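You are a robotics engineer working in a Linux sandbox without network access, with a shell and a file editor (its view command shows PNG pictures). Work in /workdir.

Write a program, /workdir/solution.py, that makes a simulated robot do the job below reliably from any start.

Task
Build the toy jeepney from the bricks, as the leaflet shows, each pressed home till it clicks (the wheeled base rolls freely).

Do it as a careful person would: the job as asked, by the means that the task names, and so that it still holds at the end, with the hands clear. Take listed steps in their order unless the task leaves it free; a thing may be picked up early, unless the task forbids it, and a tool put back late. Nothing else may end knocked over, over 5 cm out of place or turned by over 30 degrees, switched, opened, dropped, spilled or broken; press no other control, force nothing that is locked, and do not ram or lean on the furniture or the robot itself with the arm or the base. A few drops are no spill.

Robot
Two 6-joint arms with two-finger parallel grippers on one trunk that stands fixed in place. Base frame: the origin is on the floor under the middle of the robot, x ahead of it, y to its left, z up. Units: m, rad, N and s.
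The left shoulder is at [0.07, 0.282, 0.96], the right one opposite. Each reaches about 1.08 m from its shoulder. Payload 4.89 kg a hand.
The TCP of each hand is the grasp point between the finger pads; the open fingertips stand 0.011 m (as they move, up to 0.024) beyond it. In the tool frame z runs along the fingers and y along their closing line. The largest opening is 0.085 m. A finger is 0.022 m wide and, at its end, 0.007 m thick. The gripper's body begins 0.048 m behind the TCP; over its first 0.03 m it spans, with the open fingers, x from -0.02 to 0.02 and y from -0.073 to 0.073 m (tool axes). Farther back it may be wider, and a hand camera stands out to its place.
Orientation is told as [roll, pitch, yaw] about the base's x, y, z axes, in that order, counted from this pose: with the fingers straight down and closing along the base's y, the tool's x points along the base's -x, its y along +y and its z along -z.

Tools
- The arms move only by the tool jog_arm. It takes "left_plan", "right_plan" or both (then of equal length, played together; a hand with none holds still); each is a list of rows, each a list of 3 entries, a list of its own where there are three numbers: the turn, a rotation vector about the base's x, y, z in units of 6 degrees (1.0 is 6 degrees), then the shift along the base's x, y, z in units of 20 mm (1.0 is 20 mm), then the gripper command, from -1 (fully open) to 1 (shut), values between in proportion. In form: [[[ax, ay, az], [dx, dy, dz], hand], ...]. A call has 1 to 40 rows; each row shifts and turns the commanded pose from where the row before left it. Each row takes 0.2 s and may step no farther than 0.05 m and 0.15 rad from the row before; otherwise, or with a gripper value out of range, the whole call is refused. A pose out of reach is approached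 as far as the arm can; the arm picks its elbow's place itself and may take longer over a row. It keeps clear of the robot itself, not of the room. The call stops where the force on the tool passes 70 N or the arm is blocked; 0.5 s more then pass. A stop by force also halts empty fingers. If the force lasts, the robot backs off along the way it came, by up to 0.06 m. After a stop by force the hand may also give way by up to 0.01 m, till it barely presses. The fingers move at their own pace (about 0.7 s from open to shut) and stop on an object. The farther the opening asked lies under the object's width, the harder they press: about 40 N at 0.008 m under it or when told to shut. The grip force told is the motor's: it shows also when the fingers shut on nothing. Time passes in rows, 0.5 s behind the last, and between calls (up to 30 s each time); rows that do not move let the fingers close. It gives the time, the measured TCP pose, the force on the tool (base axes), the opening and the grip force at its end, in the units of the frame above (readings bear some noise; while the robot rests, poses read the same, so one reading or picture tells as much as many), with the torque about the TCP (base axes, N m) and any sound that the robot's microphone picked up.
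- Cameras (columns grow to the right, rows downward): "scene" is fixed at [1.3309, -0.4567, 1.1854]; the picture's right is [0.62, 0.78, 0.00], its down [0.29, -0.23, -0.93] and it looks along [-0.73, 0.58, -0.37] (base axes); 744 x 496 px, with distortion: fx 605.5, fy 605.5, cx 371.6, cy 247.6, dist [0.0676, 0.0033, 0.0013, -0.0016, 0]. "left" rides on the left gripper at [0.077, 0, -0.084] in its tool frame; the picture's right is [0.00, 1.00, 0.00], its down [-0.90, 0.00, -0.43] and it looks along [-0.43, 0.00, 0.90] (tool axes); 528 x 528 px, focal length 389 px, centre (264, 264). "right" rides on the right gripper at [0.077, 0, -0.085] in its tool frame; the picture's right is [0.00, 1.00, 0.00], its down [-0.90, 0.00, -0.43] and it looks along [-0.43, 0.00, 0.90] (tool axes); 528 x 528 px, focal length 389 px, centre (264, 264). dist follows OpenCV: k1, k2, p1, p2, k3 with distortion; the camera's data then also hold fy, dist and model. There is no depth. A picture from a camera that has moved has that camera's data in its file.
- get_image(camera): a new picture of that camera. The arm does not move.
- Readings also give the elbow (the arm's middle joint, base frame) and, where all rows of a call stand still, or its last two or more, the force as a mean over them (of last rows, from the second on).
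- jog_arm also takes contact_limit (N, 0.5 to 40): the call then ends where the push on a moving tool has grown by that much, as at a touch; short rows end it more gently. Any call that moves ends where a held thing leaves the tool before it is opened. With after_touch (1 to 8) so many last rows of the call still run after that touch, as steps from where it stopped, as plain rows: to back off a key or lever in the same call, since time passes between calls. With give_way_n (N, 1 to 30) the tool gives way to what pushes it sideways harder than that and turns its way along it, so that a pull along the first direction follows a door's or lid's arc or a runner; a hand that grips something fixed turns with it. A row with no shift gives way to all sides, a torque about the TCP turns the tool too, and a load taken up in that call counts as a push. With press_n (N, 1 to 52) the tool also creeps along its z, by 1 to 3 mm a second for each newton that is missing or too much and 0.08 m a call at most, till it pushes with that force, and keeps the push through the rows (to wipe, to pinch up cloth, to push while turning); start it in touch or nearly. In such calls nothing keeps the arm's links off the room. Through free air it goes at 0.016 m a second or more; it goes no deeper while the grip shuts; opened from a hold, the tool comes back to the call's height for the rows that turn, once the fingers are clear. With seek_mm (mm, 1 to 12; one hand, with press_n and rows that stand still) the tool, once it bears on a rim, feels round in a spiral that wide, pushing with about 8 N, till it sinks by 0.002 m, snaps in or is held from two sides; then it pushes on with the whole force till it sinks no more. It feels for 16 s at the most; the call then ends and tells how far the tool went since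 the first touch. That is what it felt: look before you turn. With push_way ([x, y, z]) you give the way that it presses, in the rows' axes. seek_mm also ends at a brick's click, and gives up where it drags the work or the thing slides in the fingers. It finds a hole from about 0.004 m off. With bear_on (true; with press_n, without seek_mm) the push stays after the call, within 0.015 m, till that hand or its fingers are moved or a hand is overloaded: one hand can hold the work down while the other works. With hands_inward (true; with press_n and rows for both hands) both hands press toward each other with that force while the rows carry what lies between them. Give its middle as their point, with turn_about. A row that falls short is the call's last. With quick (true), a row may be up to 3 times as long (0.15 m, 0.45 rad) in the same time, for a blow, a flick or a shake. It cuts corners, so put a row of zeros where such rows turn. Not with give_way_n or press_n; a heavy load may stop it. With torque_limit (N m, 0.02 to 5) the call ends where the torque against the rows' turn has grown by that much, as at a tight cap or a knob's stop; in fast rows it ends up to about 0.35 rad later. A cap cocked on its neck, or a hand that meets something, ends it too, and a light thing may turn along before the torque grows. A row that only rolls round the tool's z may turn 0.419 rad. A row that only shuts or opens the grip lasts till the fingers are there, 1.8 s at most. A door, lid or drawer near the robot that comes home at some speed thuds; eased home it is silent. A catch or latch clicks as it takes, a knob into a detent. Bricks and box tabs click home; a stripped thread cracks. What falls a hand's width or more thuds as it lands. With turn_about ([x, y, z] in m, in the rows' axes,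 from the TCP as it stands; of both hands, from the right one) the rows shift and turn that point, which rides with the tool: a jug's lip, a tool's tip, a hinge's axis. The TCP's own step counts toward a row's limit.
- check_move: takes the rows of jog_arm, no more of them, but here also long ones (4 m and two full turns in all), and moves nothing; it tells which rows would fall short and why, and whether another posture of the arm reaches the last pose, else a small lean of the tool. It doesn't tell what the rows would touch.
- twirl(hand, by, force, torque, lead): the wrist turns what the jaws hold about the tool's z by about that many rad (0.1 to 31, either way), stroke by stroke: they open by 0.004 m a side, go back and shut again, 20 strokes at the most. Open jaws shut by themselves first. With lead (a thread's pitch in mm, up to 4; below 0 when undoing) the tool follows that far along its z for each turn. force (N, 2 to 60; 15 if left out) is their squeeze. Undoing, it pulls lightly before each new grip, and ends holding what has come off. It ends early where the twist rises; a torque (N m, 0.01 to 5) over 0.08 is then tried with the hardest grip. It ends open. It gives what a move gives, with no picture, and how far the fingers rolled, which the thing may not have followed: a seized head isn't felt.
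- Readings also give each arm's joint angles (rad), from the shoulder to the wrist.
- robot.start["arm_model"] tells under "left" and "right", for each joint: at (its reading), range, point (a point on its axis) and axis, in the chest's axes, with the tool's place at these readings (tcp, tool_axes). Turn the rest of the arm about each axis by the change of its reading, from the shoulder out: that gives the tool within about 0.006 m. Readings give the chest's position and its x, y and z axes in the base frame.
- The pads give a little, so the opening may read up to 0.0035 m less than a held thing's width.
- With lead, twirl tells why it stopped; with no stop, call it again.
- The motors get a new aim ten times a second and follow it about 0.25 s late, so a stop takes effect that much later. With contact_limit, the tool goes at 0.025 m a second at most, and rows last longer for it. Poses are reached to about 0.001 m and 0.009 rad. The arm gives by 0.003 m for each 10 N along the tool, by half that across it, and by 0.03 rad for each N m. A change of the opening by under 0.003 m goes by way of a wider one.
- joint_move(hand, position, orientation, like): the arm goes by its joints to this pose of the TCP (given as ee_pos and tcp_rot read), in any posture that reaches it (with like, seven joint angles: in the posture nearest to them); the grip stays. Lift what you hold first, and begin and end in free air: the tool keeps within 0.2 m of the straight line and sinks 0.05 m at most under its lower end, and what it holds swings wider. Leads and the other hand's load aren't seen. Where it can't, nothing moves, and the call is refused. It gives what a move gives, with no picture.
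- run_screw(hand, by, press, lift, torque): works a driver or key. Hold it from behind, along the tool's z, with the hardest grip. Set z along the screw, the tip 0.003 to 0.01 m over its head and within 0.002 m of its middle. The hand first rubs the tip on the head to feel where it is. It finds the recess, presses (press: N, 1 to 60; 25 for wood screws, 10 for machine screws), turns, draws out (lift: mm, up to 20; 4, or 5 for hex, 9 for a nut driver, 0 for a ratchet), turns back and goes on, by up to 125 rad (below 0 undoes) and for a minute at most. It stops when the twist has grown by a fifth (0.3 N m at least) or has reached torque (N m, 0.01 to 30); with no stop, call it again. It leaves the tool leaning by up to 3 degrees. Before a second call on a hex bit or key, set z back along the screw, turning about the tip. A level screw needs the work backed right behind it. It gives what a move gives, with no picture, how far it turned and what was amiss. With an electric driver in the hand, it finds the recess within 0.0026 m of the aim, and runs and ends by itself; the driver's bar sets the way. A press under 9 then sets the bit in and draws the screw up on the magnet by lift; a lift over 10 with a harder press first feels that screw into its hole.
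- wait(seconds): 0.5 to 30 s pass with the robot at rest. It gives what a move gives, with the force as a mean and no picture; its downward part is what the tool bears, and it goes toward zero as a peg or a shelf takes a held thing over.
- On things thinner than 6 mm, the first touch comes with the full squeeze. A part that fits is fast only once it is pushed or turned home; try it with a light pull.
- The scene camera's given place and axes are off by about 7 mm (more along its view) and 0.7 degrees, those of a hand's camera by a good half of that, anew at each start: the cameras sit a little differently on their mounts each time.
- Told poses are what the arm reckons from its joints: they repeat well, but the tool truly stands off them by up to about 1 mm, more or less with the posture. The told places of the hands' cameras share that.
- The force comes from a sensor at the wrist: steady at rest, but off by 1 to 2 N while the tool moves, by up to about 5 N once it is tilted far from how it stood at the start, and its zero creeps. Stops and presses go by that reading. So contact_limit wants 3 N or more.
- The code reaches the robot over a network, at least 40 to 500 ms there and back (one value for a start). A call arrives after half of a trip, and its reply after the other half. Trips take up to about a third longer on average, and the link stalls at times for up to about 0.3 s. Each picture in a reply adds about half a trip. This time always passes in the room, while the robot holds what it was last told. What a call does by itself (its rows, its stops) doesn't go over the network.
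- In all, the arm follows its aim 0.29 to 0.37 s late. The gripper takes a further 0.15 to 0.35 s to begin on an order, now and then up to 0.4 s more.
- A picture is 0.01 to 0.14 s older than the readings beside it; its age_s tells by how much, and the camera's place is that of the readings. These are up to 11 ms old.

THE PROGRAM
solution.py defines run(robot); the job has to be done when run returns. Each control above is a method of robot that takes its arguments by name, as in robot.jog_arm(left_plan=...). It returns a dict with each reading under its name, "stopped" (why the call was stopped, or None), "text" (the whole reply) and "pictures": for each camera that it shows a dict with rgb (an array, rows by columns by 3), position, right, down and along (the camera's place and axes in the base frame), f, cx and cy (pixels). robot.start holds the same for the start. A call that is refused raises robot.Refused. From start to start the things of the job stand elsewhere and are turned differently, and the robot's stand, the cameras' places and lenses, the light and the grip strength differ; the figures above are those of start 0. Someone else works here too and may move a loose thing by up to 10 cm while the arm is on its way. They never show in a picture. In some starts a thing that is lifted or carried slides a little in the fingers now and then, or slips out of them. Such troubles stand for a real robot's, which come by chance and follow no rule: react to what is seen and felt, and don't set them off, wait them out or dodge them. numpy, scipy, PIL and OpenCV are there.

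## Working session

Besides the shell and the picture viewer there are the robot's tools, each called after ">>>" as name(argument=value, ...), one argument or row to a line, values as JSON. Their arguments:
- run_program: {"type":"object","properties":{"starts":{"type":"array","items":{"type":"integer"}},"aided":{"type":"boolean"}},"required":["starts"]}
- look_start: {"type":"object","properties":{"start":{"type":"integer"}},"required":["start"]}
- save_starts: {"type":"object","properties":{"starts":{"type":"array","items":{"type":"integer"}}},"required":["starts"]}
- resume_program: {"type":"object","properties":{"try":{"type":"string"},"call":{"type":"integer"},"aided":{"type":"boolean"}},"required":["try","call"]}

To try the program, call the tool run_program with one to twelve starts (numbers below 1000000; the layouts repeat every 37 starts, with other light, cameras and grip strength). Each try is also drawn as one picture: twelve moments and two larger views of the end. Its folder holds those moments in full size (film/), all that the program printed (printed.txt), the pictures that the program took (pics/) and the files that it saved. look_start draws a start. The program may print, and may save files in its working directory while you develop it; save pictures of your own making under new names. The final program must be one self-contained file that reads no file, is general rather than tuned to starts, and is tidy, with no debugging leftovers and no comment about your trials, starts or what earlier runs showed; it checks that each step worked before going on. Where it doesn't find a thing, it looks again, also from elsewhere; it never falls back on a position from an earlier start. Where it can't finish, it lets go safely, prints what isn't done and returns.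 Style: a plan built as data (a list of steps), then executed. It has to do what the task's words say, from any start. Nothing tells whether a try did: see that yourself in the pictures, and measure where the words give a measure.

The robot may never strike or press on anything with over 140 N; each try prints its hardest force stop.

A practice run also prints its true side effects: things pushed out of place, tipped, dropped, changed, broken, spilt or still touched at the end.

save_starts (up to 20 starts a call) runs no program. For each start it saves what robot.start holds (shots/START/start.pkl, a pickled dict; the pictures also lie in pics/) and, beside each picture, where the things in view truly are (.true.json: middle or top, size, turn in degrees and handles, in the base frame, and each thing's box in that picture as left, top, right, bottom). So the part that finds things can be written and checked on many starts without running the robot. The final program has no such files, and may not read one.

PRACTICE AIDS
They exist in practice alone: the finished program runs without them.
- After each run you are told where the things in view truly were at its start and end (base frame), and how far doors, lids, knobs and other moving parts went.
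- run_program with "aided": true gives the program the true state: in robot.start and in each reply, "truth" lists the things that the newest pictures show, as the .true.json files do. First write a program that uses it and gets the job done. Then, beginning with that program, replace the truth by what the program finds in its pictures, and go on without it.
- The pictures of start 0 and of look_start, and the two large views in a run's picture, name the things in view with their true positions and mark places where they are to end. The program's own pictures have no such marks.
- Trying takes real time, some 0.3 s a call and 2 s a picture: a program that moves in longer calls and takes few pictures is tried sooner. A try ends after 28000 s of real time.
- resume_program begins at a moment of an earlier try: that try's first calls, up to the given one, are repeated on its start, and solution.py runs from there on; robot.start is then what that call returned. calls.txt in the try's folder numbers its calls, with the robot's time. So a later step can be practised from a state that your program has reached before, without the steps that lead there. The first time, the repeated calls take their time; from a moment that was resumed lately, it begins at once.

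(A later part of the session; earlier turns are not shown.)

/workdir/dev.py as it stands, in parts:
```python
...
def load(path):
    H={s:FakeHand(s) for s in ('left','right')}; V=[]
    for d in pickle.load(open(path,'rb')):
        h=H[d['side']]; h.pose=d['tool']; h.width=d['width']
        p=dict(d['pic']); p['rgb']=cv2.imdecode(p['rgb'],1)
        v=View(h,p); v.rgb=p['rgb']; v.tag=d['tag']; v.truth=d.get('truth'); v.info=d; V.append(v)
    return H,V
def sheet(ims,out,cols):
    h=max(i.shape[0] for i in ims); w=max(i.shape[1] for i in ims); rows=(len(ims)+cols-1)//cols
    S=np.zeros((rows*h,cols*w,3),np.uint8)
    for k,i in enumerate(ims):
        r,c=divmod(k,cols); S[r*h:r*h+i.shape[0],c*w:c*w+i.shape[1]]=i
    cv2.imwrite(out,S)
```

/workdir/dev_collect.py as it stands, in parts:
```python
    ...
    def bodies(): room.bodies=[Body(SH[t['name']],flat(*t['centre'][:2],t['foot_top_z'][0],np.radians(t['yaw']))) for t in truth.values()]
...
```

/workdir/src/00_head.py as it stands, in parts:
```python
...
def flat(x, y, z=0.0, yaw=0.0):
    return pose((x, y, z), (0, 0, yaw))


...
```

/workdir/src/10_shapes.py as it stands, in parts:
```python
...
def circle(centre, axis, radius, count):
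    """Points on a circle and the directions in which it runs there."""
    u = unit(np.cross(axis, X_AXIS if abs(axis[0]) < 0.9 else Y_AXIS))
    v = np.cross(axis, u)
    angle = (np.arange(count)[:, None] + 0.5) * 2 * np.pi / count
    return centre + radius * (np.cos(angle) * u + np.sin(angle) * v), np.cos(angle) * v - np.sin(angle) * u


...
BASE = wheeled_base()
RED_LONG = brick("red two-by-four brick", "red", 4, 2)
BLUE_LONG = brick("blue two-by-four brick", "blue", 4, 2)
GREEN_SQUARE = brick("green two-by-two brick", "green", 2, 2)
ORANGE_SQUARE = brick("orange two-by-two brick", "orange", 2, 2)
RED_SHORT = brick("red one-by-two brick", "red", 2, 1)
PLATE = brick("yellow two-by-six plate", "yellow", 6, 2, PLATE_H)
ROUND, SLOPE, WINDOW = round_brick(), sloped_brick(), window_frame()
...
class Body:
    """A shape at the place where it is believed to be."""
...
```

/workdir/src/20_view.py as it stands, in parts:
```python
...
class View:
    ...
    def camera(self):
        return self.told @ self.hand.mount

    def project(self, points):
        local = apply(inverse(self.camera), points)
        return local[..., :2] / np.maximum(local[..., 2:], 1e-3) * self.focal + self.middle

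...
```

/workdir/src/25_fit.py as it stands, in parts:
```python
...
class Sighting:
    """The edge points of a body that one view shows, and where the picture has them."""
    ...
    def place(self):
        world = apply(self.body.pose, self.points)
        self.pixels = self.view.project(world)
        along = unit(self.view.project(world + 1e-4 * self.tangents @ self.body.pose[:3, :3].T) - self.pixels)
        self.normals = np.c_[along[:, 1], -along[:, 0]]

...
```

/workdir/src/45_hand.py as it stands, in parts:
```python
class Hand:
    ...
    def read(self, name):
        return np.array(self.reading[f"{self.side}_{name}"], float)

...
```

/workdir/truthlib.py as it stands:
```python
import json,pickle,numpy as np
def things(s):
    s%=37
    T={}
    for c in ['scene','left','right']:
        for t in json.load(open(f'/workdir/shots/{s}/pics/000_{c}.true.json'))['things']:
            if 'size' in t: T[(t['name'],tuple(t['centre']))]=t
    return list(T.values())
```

```bash
cd /workdir && cat src/40_arm.py src/45_hand.py src/50_space.py dev.py dev_collect.py
```

```text
# ---------------------------------------------------------------- arms

DOWN = pose(rotvec=(0, np.pi, 0))
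UPPER_ARM, FOREARM, WRIST_SIDE, WRIST_LINK, HAND_LENGTH = 0.425, 0.392, 0.134, 0.100, 0.242
MAX_OPENING = 0.085
ROLL_LIMIT = 2.95


def hand_down(position, yaw=0.0):
    return flat(*position, yaw) @ DOWN


def tip_length(opening):
    """How far the fingertips stand beyond the TCP: they swing forward as they close."""
    return np.sqrt(0.0575 ** 2 - (opening / 2 - 0.0055) ** 2) - 0.033


def finger_boxes(opening):
    """The fingers as boxes (low corner, high corner) in the tool frame."""
    tip, boxes = tip_length(opening), []
    for width, thick, near, far in ((0.011, 0.007, 0.0, 0.007), (0.011, 0.0135, 0.006, 0.038),
                                    (0.015, 0.030, 0.038, 0.058)):
        for side in (1, -1):
            y = sorted((side * opening / 2, side * (opening / 2 + thick)))
            boxes.append(((-width, y[0], tip - far), (width, y[1], tip - near)))
    return boxes


BODY_BOXES = [((-0.020, -0.073, -0.093), (0.020, 0.073, -0.046)),
              ((-0.058, -0.038, -0.130), (0.040, 0.038, -0.082)),
              ((0.040, -0.020, -0.122), (0.103, 0.020, -0.080))]


def box_surface(low, high, spacing):
    axes = [np.linspace(a, b, int(np.ceil((b - a) / spacing)) + 1) for a, b in zip(low, high)]
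    grid = np.stack(np.meshgrid(*axes), -1).reshape(-1, 3)
    return grid[(np.isclose(grid, low) | np.isclose(grid, high)).any(axis=1)]


BODY_POINTS = np.vstack([box_surface(*box, 0.02) for box in BODY_BOXES])


def finger_points(opening):
    return np.vstack([box_surface(*box, spacing) for box, spacing in
                      zip(finger_boxes(opening), (0.004, 0.004, 0.007, 0.007, 0.011, 0.011))])


class Kinematics:
    """Closed-form posture of one arm (elbow up) for a pose of its tool."""

    def __init__(self, start, side):
        self.sign = 1 if side == "left" else -1
        self.origin = np.add(start["chest position"], start["arm_model"][side]["point"][0])

    def solve(self, T):
        """Whether T is reached, the arm's stretch, the wrist's roll, and balls round the links."""
        z = T[:3, 2]
        wrist = T[:3, 3] - HAND_LENGTH * z - self.origin
        radius = max(np.hypot(*wrist[:2]), WRIST_SIDE + 1e-6)
        heading = np.arctan2(wrist[1], wrist[0]) + self.sign * np.arcsin(WRIST_SIDE / radius)
        out = np.array([np.cos(heading), np.sin(heading), 0])
        across = np.array([-out[1], out[0], 0])
        link = unit(np.cross(z, across))
        knuckle = wrist - WRIST_LINK * link
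        reach, height = knuckle @ out, knuckle[2]
        stretch = np.hypot(reach, height)
        roll = np.arctan2(link @ T[:3, 1], -link @ T[:3, 0])
        reached = 0.30 < stretch < 0.811 and abs(z @ across) < 0.9 and abs(roll) < ROLL_LIMIT
        lift = np.arccos(np.clip((UPPER_ARM ** 2 + stretch ** 2 - FOREARM ** 2)
                                 / (2 * UPPER_ARM * stretch), -1, 1)) + np.arctan2(height, reach)
        elbow = UPPER_ARM * (np.cos(lift) * out + [0, 0, np.sin(lift)])
        forearm_end = reach * out + [0, 0, height]
        links = ((elbow, forearm_end, 0.055), (forearm_end, knuckle, 0.065), (knuckle, wrist, 0.062),
                 (wrist, wrist + 0.12 * z, 0.046))
        balls = np.array([[*(self.origin + a + t * (b - a)), r]
                          for a, b, r in links for t in np.linspace(0.2, 1, 5)])
        return reached, stretch, roll, balls

    def path(self, a, b, step=0.04, turn=0.13):
        """Poses on the straight line from a to b; the wrist rolls the way its range allows."""
        roll_a, roll_b = self.solve(a)[2], self.solve(b)[2]
        swing = turn_between(a[:3, 2], b[:3, 2])
        count = max(1, int(np.ceil(np.linalg.norm(b[:3, 3] - a[:3, 3]) / step)))
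        while True:
            poses = [a]
            for t in np.arange(1, count) / count:
                T = shifted(turned(a, t * swing), t * (b[:3, 3] - a[:3, 3]))
                roll = wrap(roll_a + t * (roll_b - roll_a) - self.solve(T)[2])
                poses.append(T @ pose(rotvec=(0, 0, roll)))
            poses.append(b)
            widest = max(np.linalg.norm(rotvec_of(q @ p.T)) for p, q in itertools.pairwise(
                T[:3, :3] for T in poses))
            if widest <= turn or count > 200:
                return poses[1:]
            count = max(count + 1, int(count * widest / turn))


class Hand:
    """One arm with its gripper and camera; keeps track of the pose it was last told."""

    def __init__(self, robot, side):
        self.robot, self.side = robot, side
        self.arm = Kinematics(robot.start, side)
        self.reading = robot.start
        self.aim = self.pose
        self.opening = MAX_OPENING
        self.mount = np.eye(4)
        self.doubt = 0.005
        self.clicks = 0

    def read(self, name):
        return np.array(self.reading[f"{self.side}_{name}"], float)

    @property
    def pose(self):
        T = pose(self.read("ee_pos"))
        T[:3, :3] = Rotation.from_euler("xyz", self.read("tcp_rot")).as_matrix()
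        return T @ DOWN

    @property
    def width(self):
        return float(self.read("gripper_width"))

    @property
    def force(self):
        has_mean = f"{self.side}_mean force" in self.reading
        return self.read("mean force" if has_mean else "ft_force")

    def follow(self, poses, opening=None, **options):
        """Takes the tool through the poses, one a row; returns why it stopped short, or None."""
        if opening is not None:
            self.opening = float(np.clip(opening, 0, MAX_OPENING))
        grip = 1 - 2 * self.opening / MAX_OPENING
        for first in range(0, len(poses), 40):
            chain = [self.aim] + list(poses[first:first + 40])
            rows = [[(rotvec_of(b @ inverse(a)) / np.radians(6)).tolist(),
                     ((b[:3, 3] - a[:3, 3]) / 0.02).tolist(), grip] for a, b in itertools.pairwise(chain)]
            self.reading = self.robot.jog_arm(**{f"{self.side}_plan": rows}, **options)
            self.clicks += any("click" in line for line in self.reading["text"].splitlines()
                               if line.startswith("heard"))
            self.aim = chain[-1]
            if self.reading["stopped"]:
                self.aim = self.pose
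                return self.reading["stopped"]
        return None

    def line(self, T, step=0.04, **options):
        return self.follow(self.arm.path(self.aim, T, step), **options)

    def rest(self, rows=1, **options):
        return self.follow([self.aim] * rows, **options)


# ---------------------------------------------------------------- free space

CAMERA_ON_TOOL = np.array([[0, -0.903, -0.430, 0.077], [1, 0, 0, 0], [0, -0.430, 0.903, -0.0835], [0, 0, 0, 1]])


class Room:
    """What the hands have to keep clear of: table, mat, leaflet and the bodies on the table."""

    def __init__(self, mat, leaflet):
        self.mat, self.leaflet = mat, leaflet
        self.mat_box = (mat @ pose((0, 0, MAT_SIZE[2] / 2)), MAT_SIZE / 2)
        self.leaflet_box = (leaflet @ LEAFLET_FACE @ pose((0, LEAFLET_LENGTH / 2 - 0.05, -0.1)),
                            np.array([LEAFLET_WIDTH / 2, LEAFLET_LENGTH / 2 + 0.05, 0.1]))
        self.bodies = []

    def mat_margin(self, points):
        """How far inside the mat's outline the points lie."""
        return (MAT_SIZE[:2] / 2 - np.abs(apply(inverse(self.mat), points)[..., :2])).min(axis=-1)

    def ground(self, point):
        return MAT_Z if self.mat_margin(point) > 0 else TABLE_Z

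    def ground_gap(self, points):
        return min(points[:, 2].min() - TABLE_Z, box_distance(points, *self.mat_box).min())

    def body_gap(self, points, ignore=()):
        gap, low, high = 1.0, points.min(axis=0) - 0.03, points.max(axis=0) + 0.03
        for body in self.bodies:
            radius = np.linalg.norm(body.shape.size) / 2 + 0.01
            if body not in ignore and np.all((body.middle > low - radius) & (body.middle < high + radius)):
                near = points[np.linalg.norm(points - body.middle, axis=1) < radius + 0.03]
                if len(near):
                    gap = min(gap, *(box_distance(near, *box).min() for box in body.boxes))
        return min(gap, 0.03)

    def arm_fits(self, hand, T):
        """Whether the arm reaches T with its links and the gripper's body in the clear."""
        reached, _, _, balls = hand.arm.solve(T)
        if not reached or (balls[:, 2] - balls[:, 3]).min() < MAT_Z + 0.03:
            return False
        if (box_distance(balls[:, :3], *self.leaflet_box) - balls[:, 3]).min() < 0.015:
            return False
        points = apply(T, BODY_POINTS)
        return (box_distance(points, *self.leaflet_box).min() > 0.012 and self.ground_gap(points) > 0.008
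                and self.body_gap(points) > 0.005)

    def gap(self, points, ignore=()):
        """The least distance of the points from anything."""
        return min(self.ground_gap(points), self.body_gap(points, ignore),
                   box_distance(points, *self.leaflet_box).min() - 0.004)

    def passable(self, hand, poses, points, gap=0.012):
        return all(self.arm_fits(hand, T) and self.gap(apply(T, points)) > gap for T in poses)

    def route(self, hand, start, goal, points):
        """Poses from start to goal that keep the arm and these points of the tool clear, or None."""
        refuge = apply(self.leaflet, (0, -0.2, 0))
        for height, retreat in ((0, 0), (0.86, 0), (0.92, 0), (0.92, 0.3), (1.0, 0.6), (1.1, 0.6)):
            stops = [start]
            for T in (start, goal) if height else ():
                home = hand.arm.origin + 0.6 * unit(refuge - hand.arm.origin)
                shift = retreat * (home - T[:3, 3]) * [1, 1, 0] + max(height - T[2, 3], 0) * Z_AXIS
                if np.linalg.norm(shift) > 0.005:
                    stops.append(shifted(T, shift))
            legs = list(itertools.pairwise(stops + [goal]))
            least = min(0.012, *(self.gap(apply(T, points)) - 0.001 for T in (start, goal)))
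            if all(self.passable(hand, hand.arm.path(a, b, 0.015, 0.15), points, least) for a, b in legs):
                return [T for a, b in legs for T in hand.arm.path(a, b) + [b] * (b is not goal)]
        return None

    def viewpoints(self, hand, target, distance, opening=MAX_OPENING):
        """Tool poses from which the hand's camera looks at the target, as (pose, direction of sight)."""
        fingers = finger_points(opening)
        outward = np.arctan2(*(target - hand.arm.origin)[1::-1])
        for lean, turn in itertools.product((0.4, 0.7, 0.95), np.arange(-2.4, 2.5, 0.6)):
            T = hand_down((0, 0, 0), outward + turn) @ pose(rotvec=(0, 0.33 - lean, 0))
            sight = T[:3, :3] @ unit(CAMERA_ON_TOOL[:3, :3] @ [0, -0.11, 1])
            T[:3, 3] = target - distance * sight - T[:3, :3] @ CAMERA_ON_TOOL[:3, 3]
            if self.passable(hand, [T], fingers, 0.02):
                yield T, sight


import glob,pickle,time,sys,os
for f in sorted(glob.glob('/workdir/src/*.py')):
    exec(compile(open(f).read(),f,'exec'))
from truthlib import things
np.set_printoptions(suppress=True,precision=3,linewidth=170)
class FakeHand:
    def __init__(s,side):
        s.side=side; s.mount=np.eye(4); s.doubt=0.005; s.mat_colour=None
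def load(path):
    H={s:FakeHand(s) for s in ('left','right')}; V=[]
    for d in pickle.load(open(path,'rb')):
        h=H[d['side']]; h.pose=d['tool']; h.width=d['width']
        p=dict(d['pic']); p['rgb']=cv2.imdecode(p['rgb'],1)
        v=View(h,p); v.rgb=p['rgb']; v.tag=d['tag']; v.truth=d.get('truth'); v.info=d; V.append(v)
    return H,V
def sheet(ims,out,cols):
    h=max(i.shape[0] for i in ims); w=max(i.shape[1] for i in ims); rows=(len(ims)+cols-1)//cols
    S=np.zeros((rows*h,cols*w,3),np.uint8)
    for k,i in enumerate(ims):
        r,c=divmod(k,cols); S[r*h:r*h+i.shape[0],c*w:c*w+i.shape[1]]=i
    cv2.imwrite(out,S)
import pickle
SURVEY = [("left", (0.45, 0.25, 1.10), 0), ("left", (0.65, 0.10, 1.10), 50),
          ("right", (0.50, -0.05, 1.10), 30), ("right", (0.78, -0.12, 1.08), 20)]
PARK={'left':(0.40,0.45,1.12),'right':(0.40,-0.45,1.12)}
SH={'dark grey wheeled base':BASE,'red two-by-four brick':RED_LONG,'blue two-by-four brick':BLUE_LONG,'green two-by-two brick':GREEN_SQUARE,'yellow round brick':ROUND,'green two-by-two sloped brick':SLOPE,'white one-by-four window frame':WINDOW,'yellow two-by-six building plate':PLATE,'orange two-by-two brick':ORANGE_SQUARE,'red one-by-two brick':RED_SHORT}
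def run(robot):
    H={s:Hand(robot,s) for s in ('left','right')}
    data=[]; truth={}
    def snap(h,tag):
        r=robot.get_image(camera=h.side)
        p=dict(r['pictures'][h.side]); v=View(h,p); p['rgb']=cv2.imencode('.png',p['rgb'])[1]
        data.append(dict(tag=tag,side=h.side,pic=p,tool=h.pose,width=h.width,truth=r.get('truth')))
        for t in r['truth']:
            if t['name'] in SH: truth[t['name'],tuple(np.round(t['centre'],3))]=t
        return v
    for h in H.values():
        h.line(hand_down([*h.aim[:2,3],1.11]))
    H['right'].line(hand_down(PARK['right']))
    V=[]
    for side in ('left','right'):
        h=H[side]
        for s,p,y in SURVEY:
            if s==side:
                h.line(hand_down(p,np.radians(y))); V.append(snap(h,'over'))
        h.line(hand_down(PARK[side]))
    s1,mat=find_mat(V); s2,lf=find_leaflet(V,mat)
    print('mat %.2f'%s1,mat[:2,3].round(3),np.degrees(yaw_of(mat)).round(),'leaf %.2f'%s2,apply(inverse(mat),lf[:3,3]).round(3))
    room=Room(mat,lf)
    def bodies(): room.bodies=[Body(SH[t['name']],flat(*t['centre'][:2],t['foot_top_z'][0],np.radians(t['yaw']))) for t in truth.values()]
    bodies(); F=finger_points(MAX_OPENING)
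    def go(h,T):
        p=room.route(h,h.aim,T,F)
        if p is None: print('no route',h.side,h.aim[:3,3].round(2),T[:3,3].round(2)); return False
        r=h.follow(p)
        if r or np.linalg.norm(h.pose[:3,3]-T[:3,3])>0.003: print('miss',r,h.pose[:3,3]-T[:3,3])
        return True
    def look(h,target,dist,n,tag):
        C=list(room.viewpoints(h,target,dist)); done=[]
        for k in range(n):
            if not C: break
            cost=lambda c: -c[1][2]*-1.0+0.15*np.linalg.norm(rotvec_of(c[0]@inverse(h.aim)))-2*min([np.linalg.norm(c[1]-d) for d in done]+[0.6])
            C.sort(key=cost)
            if go(h,C[0][0]): snap(h,tag); done.append(C[0][1])
            C.pop(0)
    near=lambda p:min(H.values(),key=lambda h:np.linalg.norm(p[:2]-h.arm.origin[:2])).side
    stations=[apply(mat,(x,0,0.01)) for x in (-0.28,-0.1,0.1,0.28)]
    for side in ('left','right'):
        h=H[side]
        for p in stations:
            if near(p)==side: look(h,p,0.38,2,'survey')
        bodies()
        b=[b for b in room.bodies if b.shape is BASE][0]
        look(h,b.middle,0.19,4,'calib')
        for b in sorted(room.bodies,key=lambda b:b.middle[0]):
            if b.shape is not BASE and near(b.middle)==side: look(h,b.middle,0.17,2,'close '+b.shape.name+' %.3f %.3f'%tuple(b.middle[:2]))
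        go(h,hand_down(PARK[side]))
    print(len(truth),len(data))
    pickle.dump(data,open('data.pkl','wb'))
```

```bash
cd /workdir && cat truthlib.py lib0.py t1.py tools_sheet.py; ls runs runs/009_start27; python3 -c "
import json
for t in json.load(open('shots/0/pics/000_scene.true.json')) if False else []: print(t)
"; ls shots/0 shots/0/pics; cat shots/0/pics/000_left.true.json | head -c 3000
```

```text
import json,pickle,numpy as np
def things(s):
    s%=37
    T={}
    for c in ['scene','left','right']:
        for t in json.load(open(f'/workdir/shots/{s}/pics/000_{c}.true.json'))['things']:
            if 'size' in t: T[(t['name'],tuple(t['centre']))]=t
    return list(T.values())
import numpy as np, cv2, pickle
from scipy.spatial.transform import Rotation as Rot
R0=np.diag([-1.,1,-1])
def rpy2R(r): return Rot.from_euler('xyz',r).as_matrix()@R0
def R2rpy(R): return Rot.from_matrix(R@R0).as_euler('xyz')
class Arm:
    def __init__(s,robot,side):
        s.robot=robot; s.side=side; s.last=robot.start; s.g=-1.
        s.p=np.array(robot.start[side+'_ee_pos']); s.R=rpy2R(robot.start[side+'_tcp_rot'])
    def pose(s): return np.array(s.last[s.side+'_ee_pos']), rpy2R(s.last[s.side+'_tcp_rot'])
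    def rows(s,p,R,step=0.04,ang=0.13,g=None,n=None):
        p0,Ra=s.p,s.R
        s.p,s.R=np.array(p,float),R
        rv=Rot.from_matrix(R@Ra.T).as_rotvec(); d=np.asarray(p)-p0
        n=n or max(1,int(np.ceil(max(np.linalg.norm(d)/step,np.linalg.norm(rv)/ang))))
        if g is not None: s.g=g
        return [[(rv/n/np.radians(6)).tolist(),(d/n/0.02).tolist(),float(s.g)] for _ in range(n)]
    def jog(s,rows,**kw):
        for i in range(0,len(rows),40):
            s.last=s.robot.jog_arm(**{s.side+'_plan':rows[i:i+40]},**kw)
        if s.last['stopped'] or 'press_n' in kw: s.p,s.R=s.pose()
        return s.last
    def goto(s,p,R,step=0.04,ang=0.13,g=None,n=None,**kw):
        return s.jog(s.rows(p,R,step,ang,g,n),**kw)
    def still(s,n=1,g=None,**kw):
        if g is not None: s.g=g
        return s.jog([[[0,0,0],[0,0,0],float(s.g)]]*n,**kw)
def show(tag,r,side='left'):
    print(tag,'t',r['t'],r[side+'_ee_pos'],r[side+'_tcp_rot'],'F',r[side+'_ft_force'],'T',r[side+'_wrist_torque'],'w',r[side+'_gripper_width'],r[side+'_finger_force'],[l[:200] for l in r['text'].split('\n') if not l.startswith(('left_','right_','chest','t:','left joints','right joints'))])
def truth(robot,names):
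    r=robot.get_image(camera='scene')
    for t in r['truth']:
        if any(n in t['name'] for n in names): print('   ',t['name'],t['centre'],t.get('yaw'),t.get('tilt'),t.get('foot_top_z'))
def G(w): return float(np.clip(1-2*w/0.085,-1,1))
def D(yaw): return rpy2R([0,0,np.radians(yaw)])
def row(d=(0,0,0),g=1.,rv=(0,0,0)): return [[float(x)/6 for x in rv],[float(x)/20 for x in d],float(g)]
exec(open('dev.py').read())
ims=[]
for s in (2,27):
    H,V=load(f'runs/008_start{s}/data.pkl')
    t=time.time(); sc,mat=find_mat([V[i] for i in (1,3,6)]); print(sc,mat[:2,3],np.degrees(yaw_of(mat)),time.time()-t)
    t=time.time(); sc,lf=find_leaflet(V,mat); print(sc,lf[:2,3],np.degrees(yaw_of(lf)),time.time()-t)
    for v in [V[i] for i in (0,1,2,7)]:
        im=v.rgb[...,::-1].copy(); im[v.free==0,1]=120
        for P in (apply(mat,rectangle_rim(.31,.16,0)+[0,0,.009]),apply(lf@LEAFLET_FACE,rectangle_rim(.21,.1525,0)+[0,.1525,0])):
            for p in v.project(P): cv2.circle(im,(int(p[0]),int(p[1])),2,(255,0,255),-1)
        ims.append(cv2.resize(im,None,fx=.8,fy=.8))
sheet(ims,'viz/a.png',4)
import sys, cv2, numpy as np
def sheet(files, out, cols, scale=1.0):
    ims=[cv2.imread(f) for f in files]
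    ims=[cv2.resize(i,None,fx=scale,fy=scale,interpolation=cv2.INTER_AREA if scale<1 else cv2.INTER_CUBIC) for i in ims]
    h=max(i.shape[0] for i in ims); w=max(i.shape[1] for i in ims)
    rows=(len(ims)+cols-1)//cols
    S=np.zeros((rows*h,cols*w,3),np.uint8)
    for k,(i,f) in enumerate(zip(ims,files)):
        r,c=divmod(k,cols)
        S[r*h:r*h+i.shape[0],c*w:c*w+i.shape[1]]=i
        cv2.putText(S,f[-32:],(c*w+4,r*h+14),0,0.45,(0,255,255),1)
    cv2.imwrite(out,S)
if __name__=='__main__':
    sheet(sys.argv[4:],sys.argv[1],int(sys.argv[2]),float(sys.argv[3]))
runs:
003_start0
004_start0
005_start0
006_start0
007_start0
008_start2
008_start27
009_start27

runs/009_start27:
calls.txt
data.pkl
film
film.png
pics
printed.txt
solution.py
shots/0:
pics
start.pkl

shots/0/pics:
000_left.json
000_left.png
000_left.true.json
000_right.json
000_right.png
000_right.true.json
000_scene.json
000_scene.png
000_scene.true.json
{"time_s": 0.0, "things": [{"name": "dark grey wheeled base", "centre": [0.624, 0.081, 0.747], "size": [0.128, 0.09, 0.036], "yaw": 71.0, "tilt": 0, "foot_top_z": [0.729, 0.765], "box": [0, 176, 67, 264]}, {"name": "red two-by-four brick", "centre": [0.731, 0.01, 0.741], "size": [0.064, 0.032, 0.023], "yaw": 92.0, "tilt": 0, "foot_top_z": [0.729, 0.752]}, {"name": "red two-by-four brick", "centre": [0.878, 0.062, 0.741], "size": [0.064, 0.032, 0.023], "yaw": -94.0, "tilt": 0, "foot_top_z": [0.729, 0.752]}, {"name": "blue two-by-four brick", "centre": [0.699, 0.265, 0.741], "size": [0.064, 0.032, 0.023], "yaw": -92.0, "tilt": 0, "foot_top_z": [0.729, 0.752], "box": [169, 257, 237, 296]}, {"name": "green two-by-two brick", "centre": [0.519, 0.217, 0.741], "size": [0.032, 0.032, 0.023], "yaw": -17.0, "tilt": 0, "foot_top_z": [0.729, 0.752], "box": [103, 48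, 156, 104]}, {"name": "yellow round brick", "centre": [0.749, 0.234, 0.741], "size": [0.016, 0.016, 0.023], "yaw": -106.0, "tilt": 0, "foot_top_z": [0.729, 0.752], "box": [169, 308, 187, 330]}, {"name": "yellow round brick", "centre": [1.042, 0.145, 0.732], "size": [0.016, 0.016, 0.023], "yaw": 131.0, "tilt": 0, "foot_top_z": [0.72, 0.743], "box": [128, 482, 143, 504]}, {"name": "green two-by-two sloped brick", "centre": [0.322, 0.073, 0.732], "size": [0.032, 0.032, 0.023], "yaw": 105.0, "tilt": 0, "foot_top_z": [0.72, 0.743]}, {"name": "white one-by-four window frame", "centre": [0.913, 0.185, 0.75], "size": [0.064, 0.016, 0.043], "yaw": 175.0, "tilt": 0, "foot_top_z": [0.729, 0.772], "box": [136, 405, 160, 471]}, {"name": "white one-by-four window frame", "centre": [0.397, 0.0, 0.75], "size": [0.064, 0.016, 0.043], "yaw": 13.0, "tilt": 0, "foot_top_z": [0.729, 0.772]}, {"name": "white one-by-four window frame", "centre": [0.423, 0.296, 0.75], "size": [0.064, 0.016, 0.043], "yaw": -179.0, "tilt": 0, "foot_top_z": [0.729, 0.772]}, {"name": "yellow two-by-six building plate", "centre": [0.489, 0.064, 0.734], "size": [0.096, 0.032, 0.011], "yaw": -5.0, "tilt": 0, "foot_top_z": [0.729, 0.74]}, {"name": "yellow two-by-six building plate", "centre": [0.738, 0.16, 0.734], "size": [0.096, 0.032, 0.011], "yaw": 106.0, "tilt": 0, "foot_top_z": [0.729, 0.74], "box": [59, 281, 157, 330]}, {"name": "orange two-by-two brick", "centre": [0.583, 0.227, 0.741], "size": [0.032, 0.032, 0.023], "yaw": 90.0, "tilt": 0, "foot_top_z": [0.729, 0.752], "box": [128, 137, 174, 179]}, {"name": "red one-by-two brick", "centre": [0.447, 0.258, 0.741], "size": [0.032, 0.016, 0.023], "yaw": 108.0, "tilt": 0, "foot_top_z": [0.729, 0.752]}, {"name": "jeepney leaflet", "centre": [0.664, 0.431, 0.853], "size":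 [0.42, 0.193, 0.265], "yaw": 2.0, "tilt": 0, "foot_top_z": [0.72, 0.985], "box": [266, 0, 528, 528]}]}
```

View /workdir/start0/pics/000_scene.png

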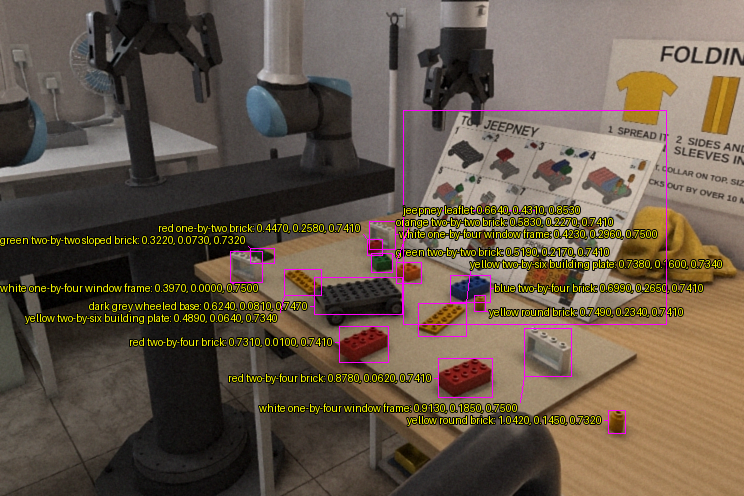

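```bash
cd /workdir && cat >> dev.py <<'EOF'
SH={'dark grey wheeled base':BASE,'red two-by-four brick':RED_LONG,'blue two-by-four brick':BLUE_LONG,'green two-by-two brick':GREEN_SQUARE,'yellow round brick':ROUND,'green two-by-two sloped brick':SLOPE,'white one-by-four window frame':WINDOW,'yellow two-by-six building plate':PLATE,'orange two-by-two brick':ORANGE_SQUARE,'red one-by-two brick':RED_SHORT}
def truths(V):
    T={}
    for v in V:
        for t in v.truth or []:
            if t['name'] in SH: T[t['name'],tuple(np.round(t['centre'],3))]=t
    return list(T.values())
def tbody(t): return Body(SH[t['name']],flat(*t['centre'][:2],t['foot_top_z'][0],np.radians(t['yaw'])))
def crop(v,bodies,half=None,size=400,hiders=(),fine=True,col=(255,0,255),centre=None):
    b=bodies[0]; c=v.project(b.middle if centre is None else centre)
    half=half or int(0.62*np.linalg.norm(b.shape.size)*v.focal/np.linalg.norm(b.middle-v.camera[:3,3]))+8
    k=size/(2*half); M=np.array([[k,0,size/2-k*c[0]],[0,k,size/2-k*c[1]]])
    im=cv2.warpAffine(v.rgb[...,::-1].astype(np.float32),M,(size,size),flags=cv2.INTER_CUBIC)
    im=np.clip(255*(np.clip(im,0,None)/max(np.percentile(im,99.5),1))**0.7,0,255).astype(np.uint8)
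    for b in bodies:
        s=Sighting(b,v,hiders,fine); s.place()
        for p in s.pixels@M[:,:2].T+M[:,2]: cv2.circle(im,(int(p[0]*8),int(p[1]*8)),8,col,-1,cv2.LINE_AA,3)
    return im
EOF
cat > t2.py <<'EOF'
exec(open('dev.py').read())
H,V=load('runs/009_start27/data.pkl')
T=truths(V)
for t in T: print(t['name'],t['centre'],t['size'],t['yaw'],t['tilt'],t['foot_top_z'])
print([(i,v.hand.side[0],v.tag[:22]) for i,v in enumerate(V)])
base=[tbody(t) for t in T if 'base' in t['name']][0]
ims=[crop(v,[base],size=500) for v in V if v.tag=='calib']
sheet(ims,'viz/a.png',4)
EOF
python3 t2.py
```

```text
dark grey wheeled base [0.779, 0.188, 0.747] [0.128, 0.09, 0.036] 135.0 0 [0.729, 0.765]
red two-by-four brick [0.898, -0.092, 0.741] [0.064, 0.032, 0.023] 11.0 0 [0.729, 0.752]
red two-by-four brick [0.945, -0.21, 0.741] [0.064, 0.032, 0.023] 121.0 0 [0.729, 0.752]
blue two-by-four brick [0.856, 0.003, 0.741] [0.064, 0.032, 0.023] 16.0 0 [0.729, 0.752]
green two-by-two brick [0.765, 0.079, 0.741] [0.032, 0.032, 0.023] -169.0 0 [0.729, 0.752]
yellow round brick [0.932, -0.266, 0.728] [0.016, 0.016, 0.023] -134.0 90 [0.718, 0.738]
yellow round brick [0.919, -0.32, 0.732] [0.016, 0.016, 0.023] -155.0 0 [0.72, 0.743]
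green two-by-two sloped brick [0.838, 0.07, 0.741] [0.032, 0.032, 0.023] -134.0 0 [0.729, 0.752]
white one-by-four window frame [0.918, 0.087, 0.75] [0.064, 0.016, 0.043] 23.0 0 [0.729, 0.772]
white one-by-four window frame [0.533, 0.296, 0.732] [0.064, 0.016, 0.043] -174.0 104 [0.719, 0.744]
white one-by-four window frame [0.593, 0.191, 0.75] [0.064, 0.016, 0.043] -173.0 0 [0.729, 0.772]
yellow two-by-six building plate [0.682, 0.349, 0.734] [0.096, 0.032, 0.011] -38.0 0 [0.729, 0.74]
yellow two-by-six building plate [0.732, -0.042, 0.734] [0.096, 0.032, 0.011] -30.0 0 [0.729, 0.74]
orange two-by-two brick [0.596, 0.302, 0.741] [0.032, 0.032, 0.023] 82.0 0 [0.729, 0.752]
red one-by-two brick [0.643, 0.051, 0.741] [0.032, 0.016, 0.023] 113.0 0 [0.729, 0.752]
[(0, 'l', 'over'), (1, 'l', 'over'), (2, 'r', 'over'), (3, 'r', 'over'), (4, 'l', 'survey'), (5, 'l', 'survey'), (6, 'l', 'survey'), (7, 'l', 'survey'), (8, 'l', 'calib'), (9, 'l', 'calib'), (10, 'l', 'calib'), (11, 'l', 'calib'), (12, 'l', 'close white window fra'), (13, 'l', 'close white window fra'), (14, 'l', 'close white window fra'), (15, 'l', 'close white window fra'), (16, 'l', 'close orange two-by-tw'), (17, 'l', 'close orange two-by-tw'), (18, 'l', 'close red one-by-two b'), (19, 'l', 'close red one-by-two b'), (20, 'l', 'close yellow two-by-si'), (21, 'l', 'close yellow two-by-si'), (22, 'l', 'close green two-by-two'), (23, 'l', 'close green two-by-two'), (24, 'l', 'close green sloped bri'), (25, 'l', 'close green sloped bri'), (26, 'l', 'close blue two-by-four'), (27, 'l', 'close blue two-by-four'), (28, 'l', 'close white window fra'), (29, 'l', 'close white window fra'), (30, 'r', 'survey'), (31, 'r', 'survey'), (32, 'r', 'survey'), (33, 'r', 'survey'), (34, 'r', 'calib'), (35, 'r', 'calib'), (36, 'r', 'calib'),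 (37, 'r', 'calib'), (38, 'r', 'close yellow two-by-si'), (39, 'r', 'close yellow two-by-si'), (40, 'r', 'close red two-by-four '), (41, 'r', 'close red two-by-four '), (42, 'r', 'close yellow round bri'), (43, 'r', 'close yellow round bri'), (44, 'r', 'close yellow round bri'), (45, 'r', 'close yellow round bri'), (46, 'r', 'close red two-by-four '), (47, 'r', 'close red two-by-four ')]
```

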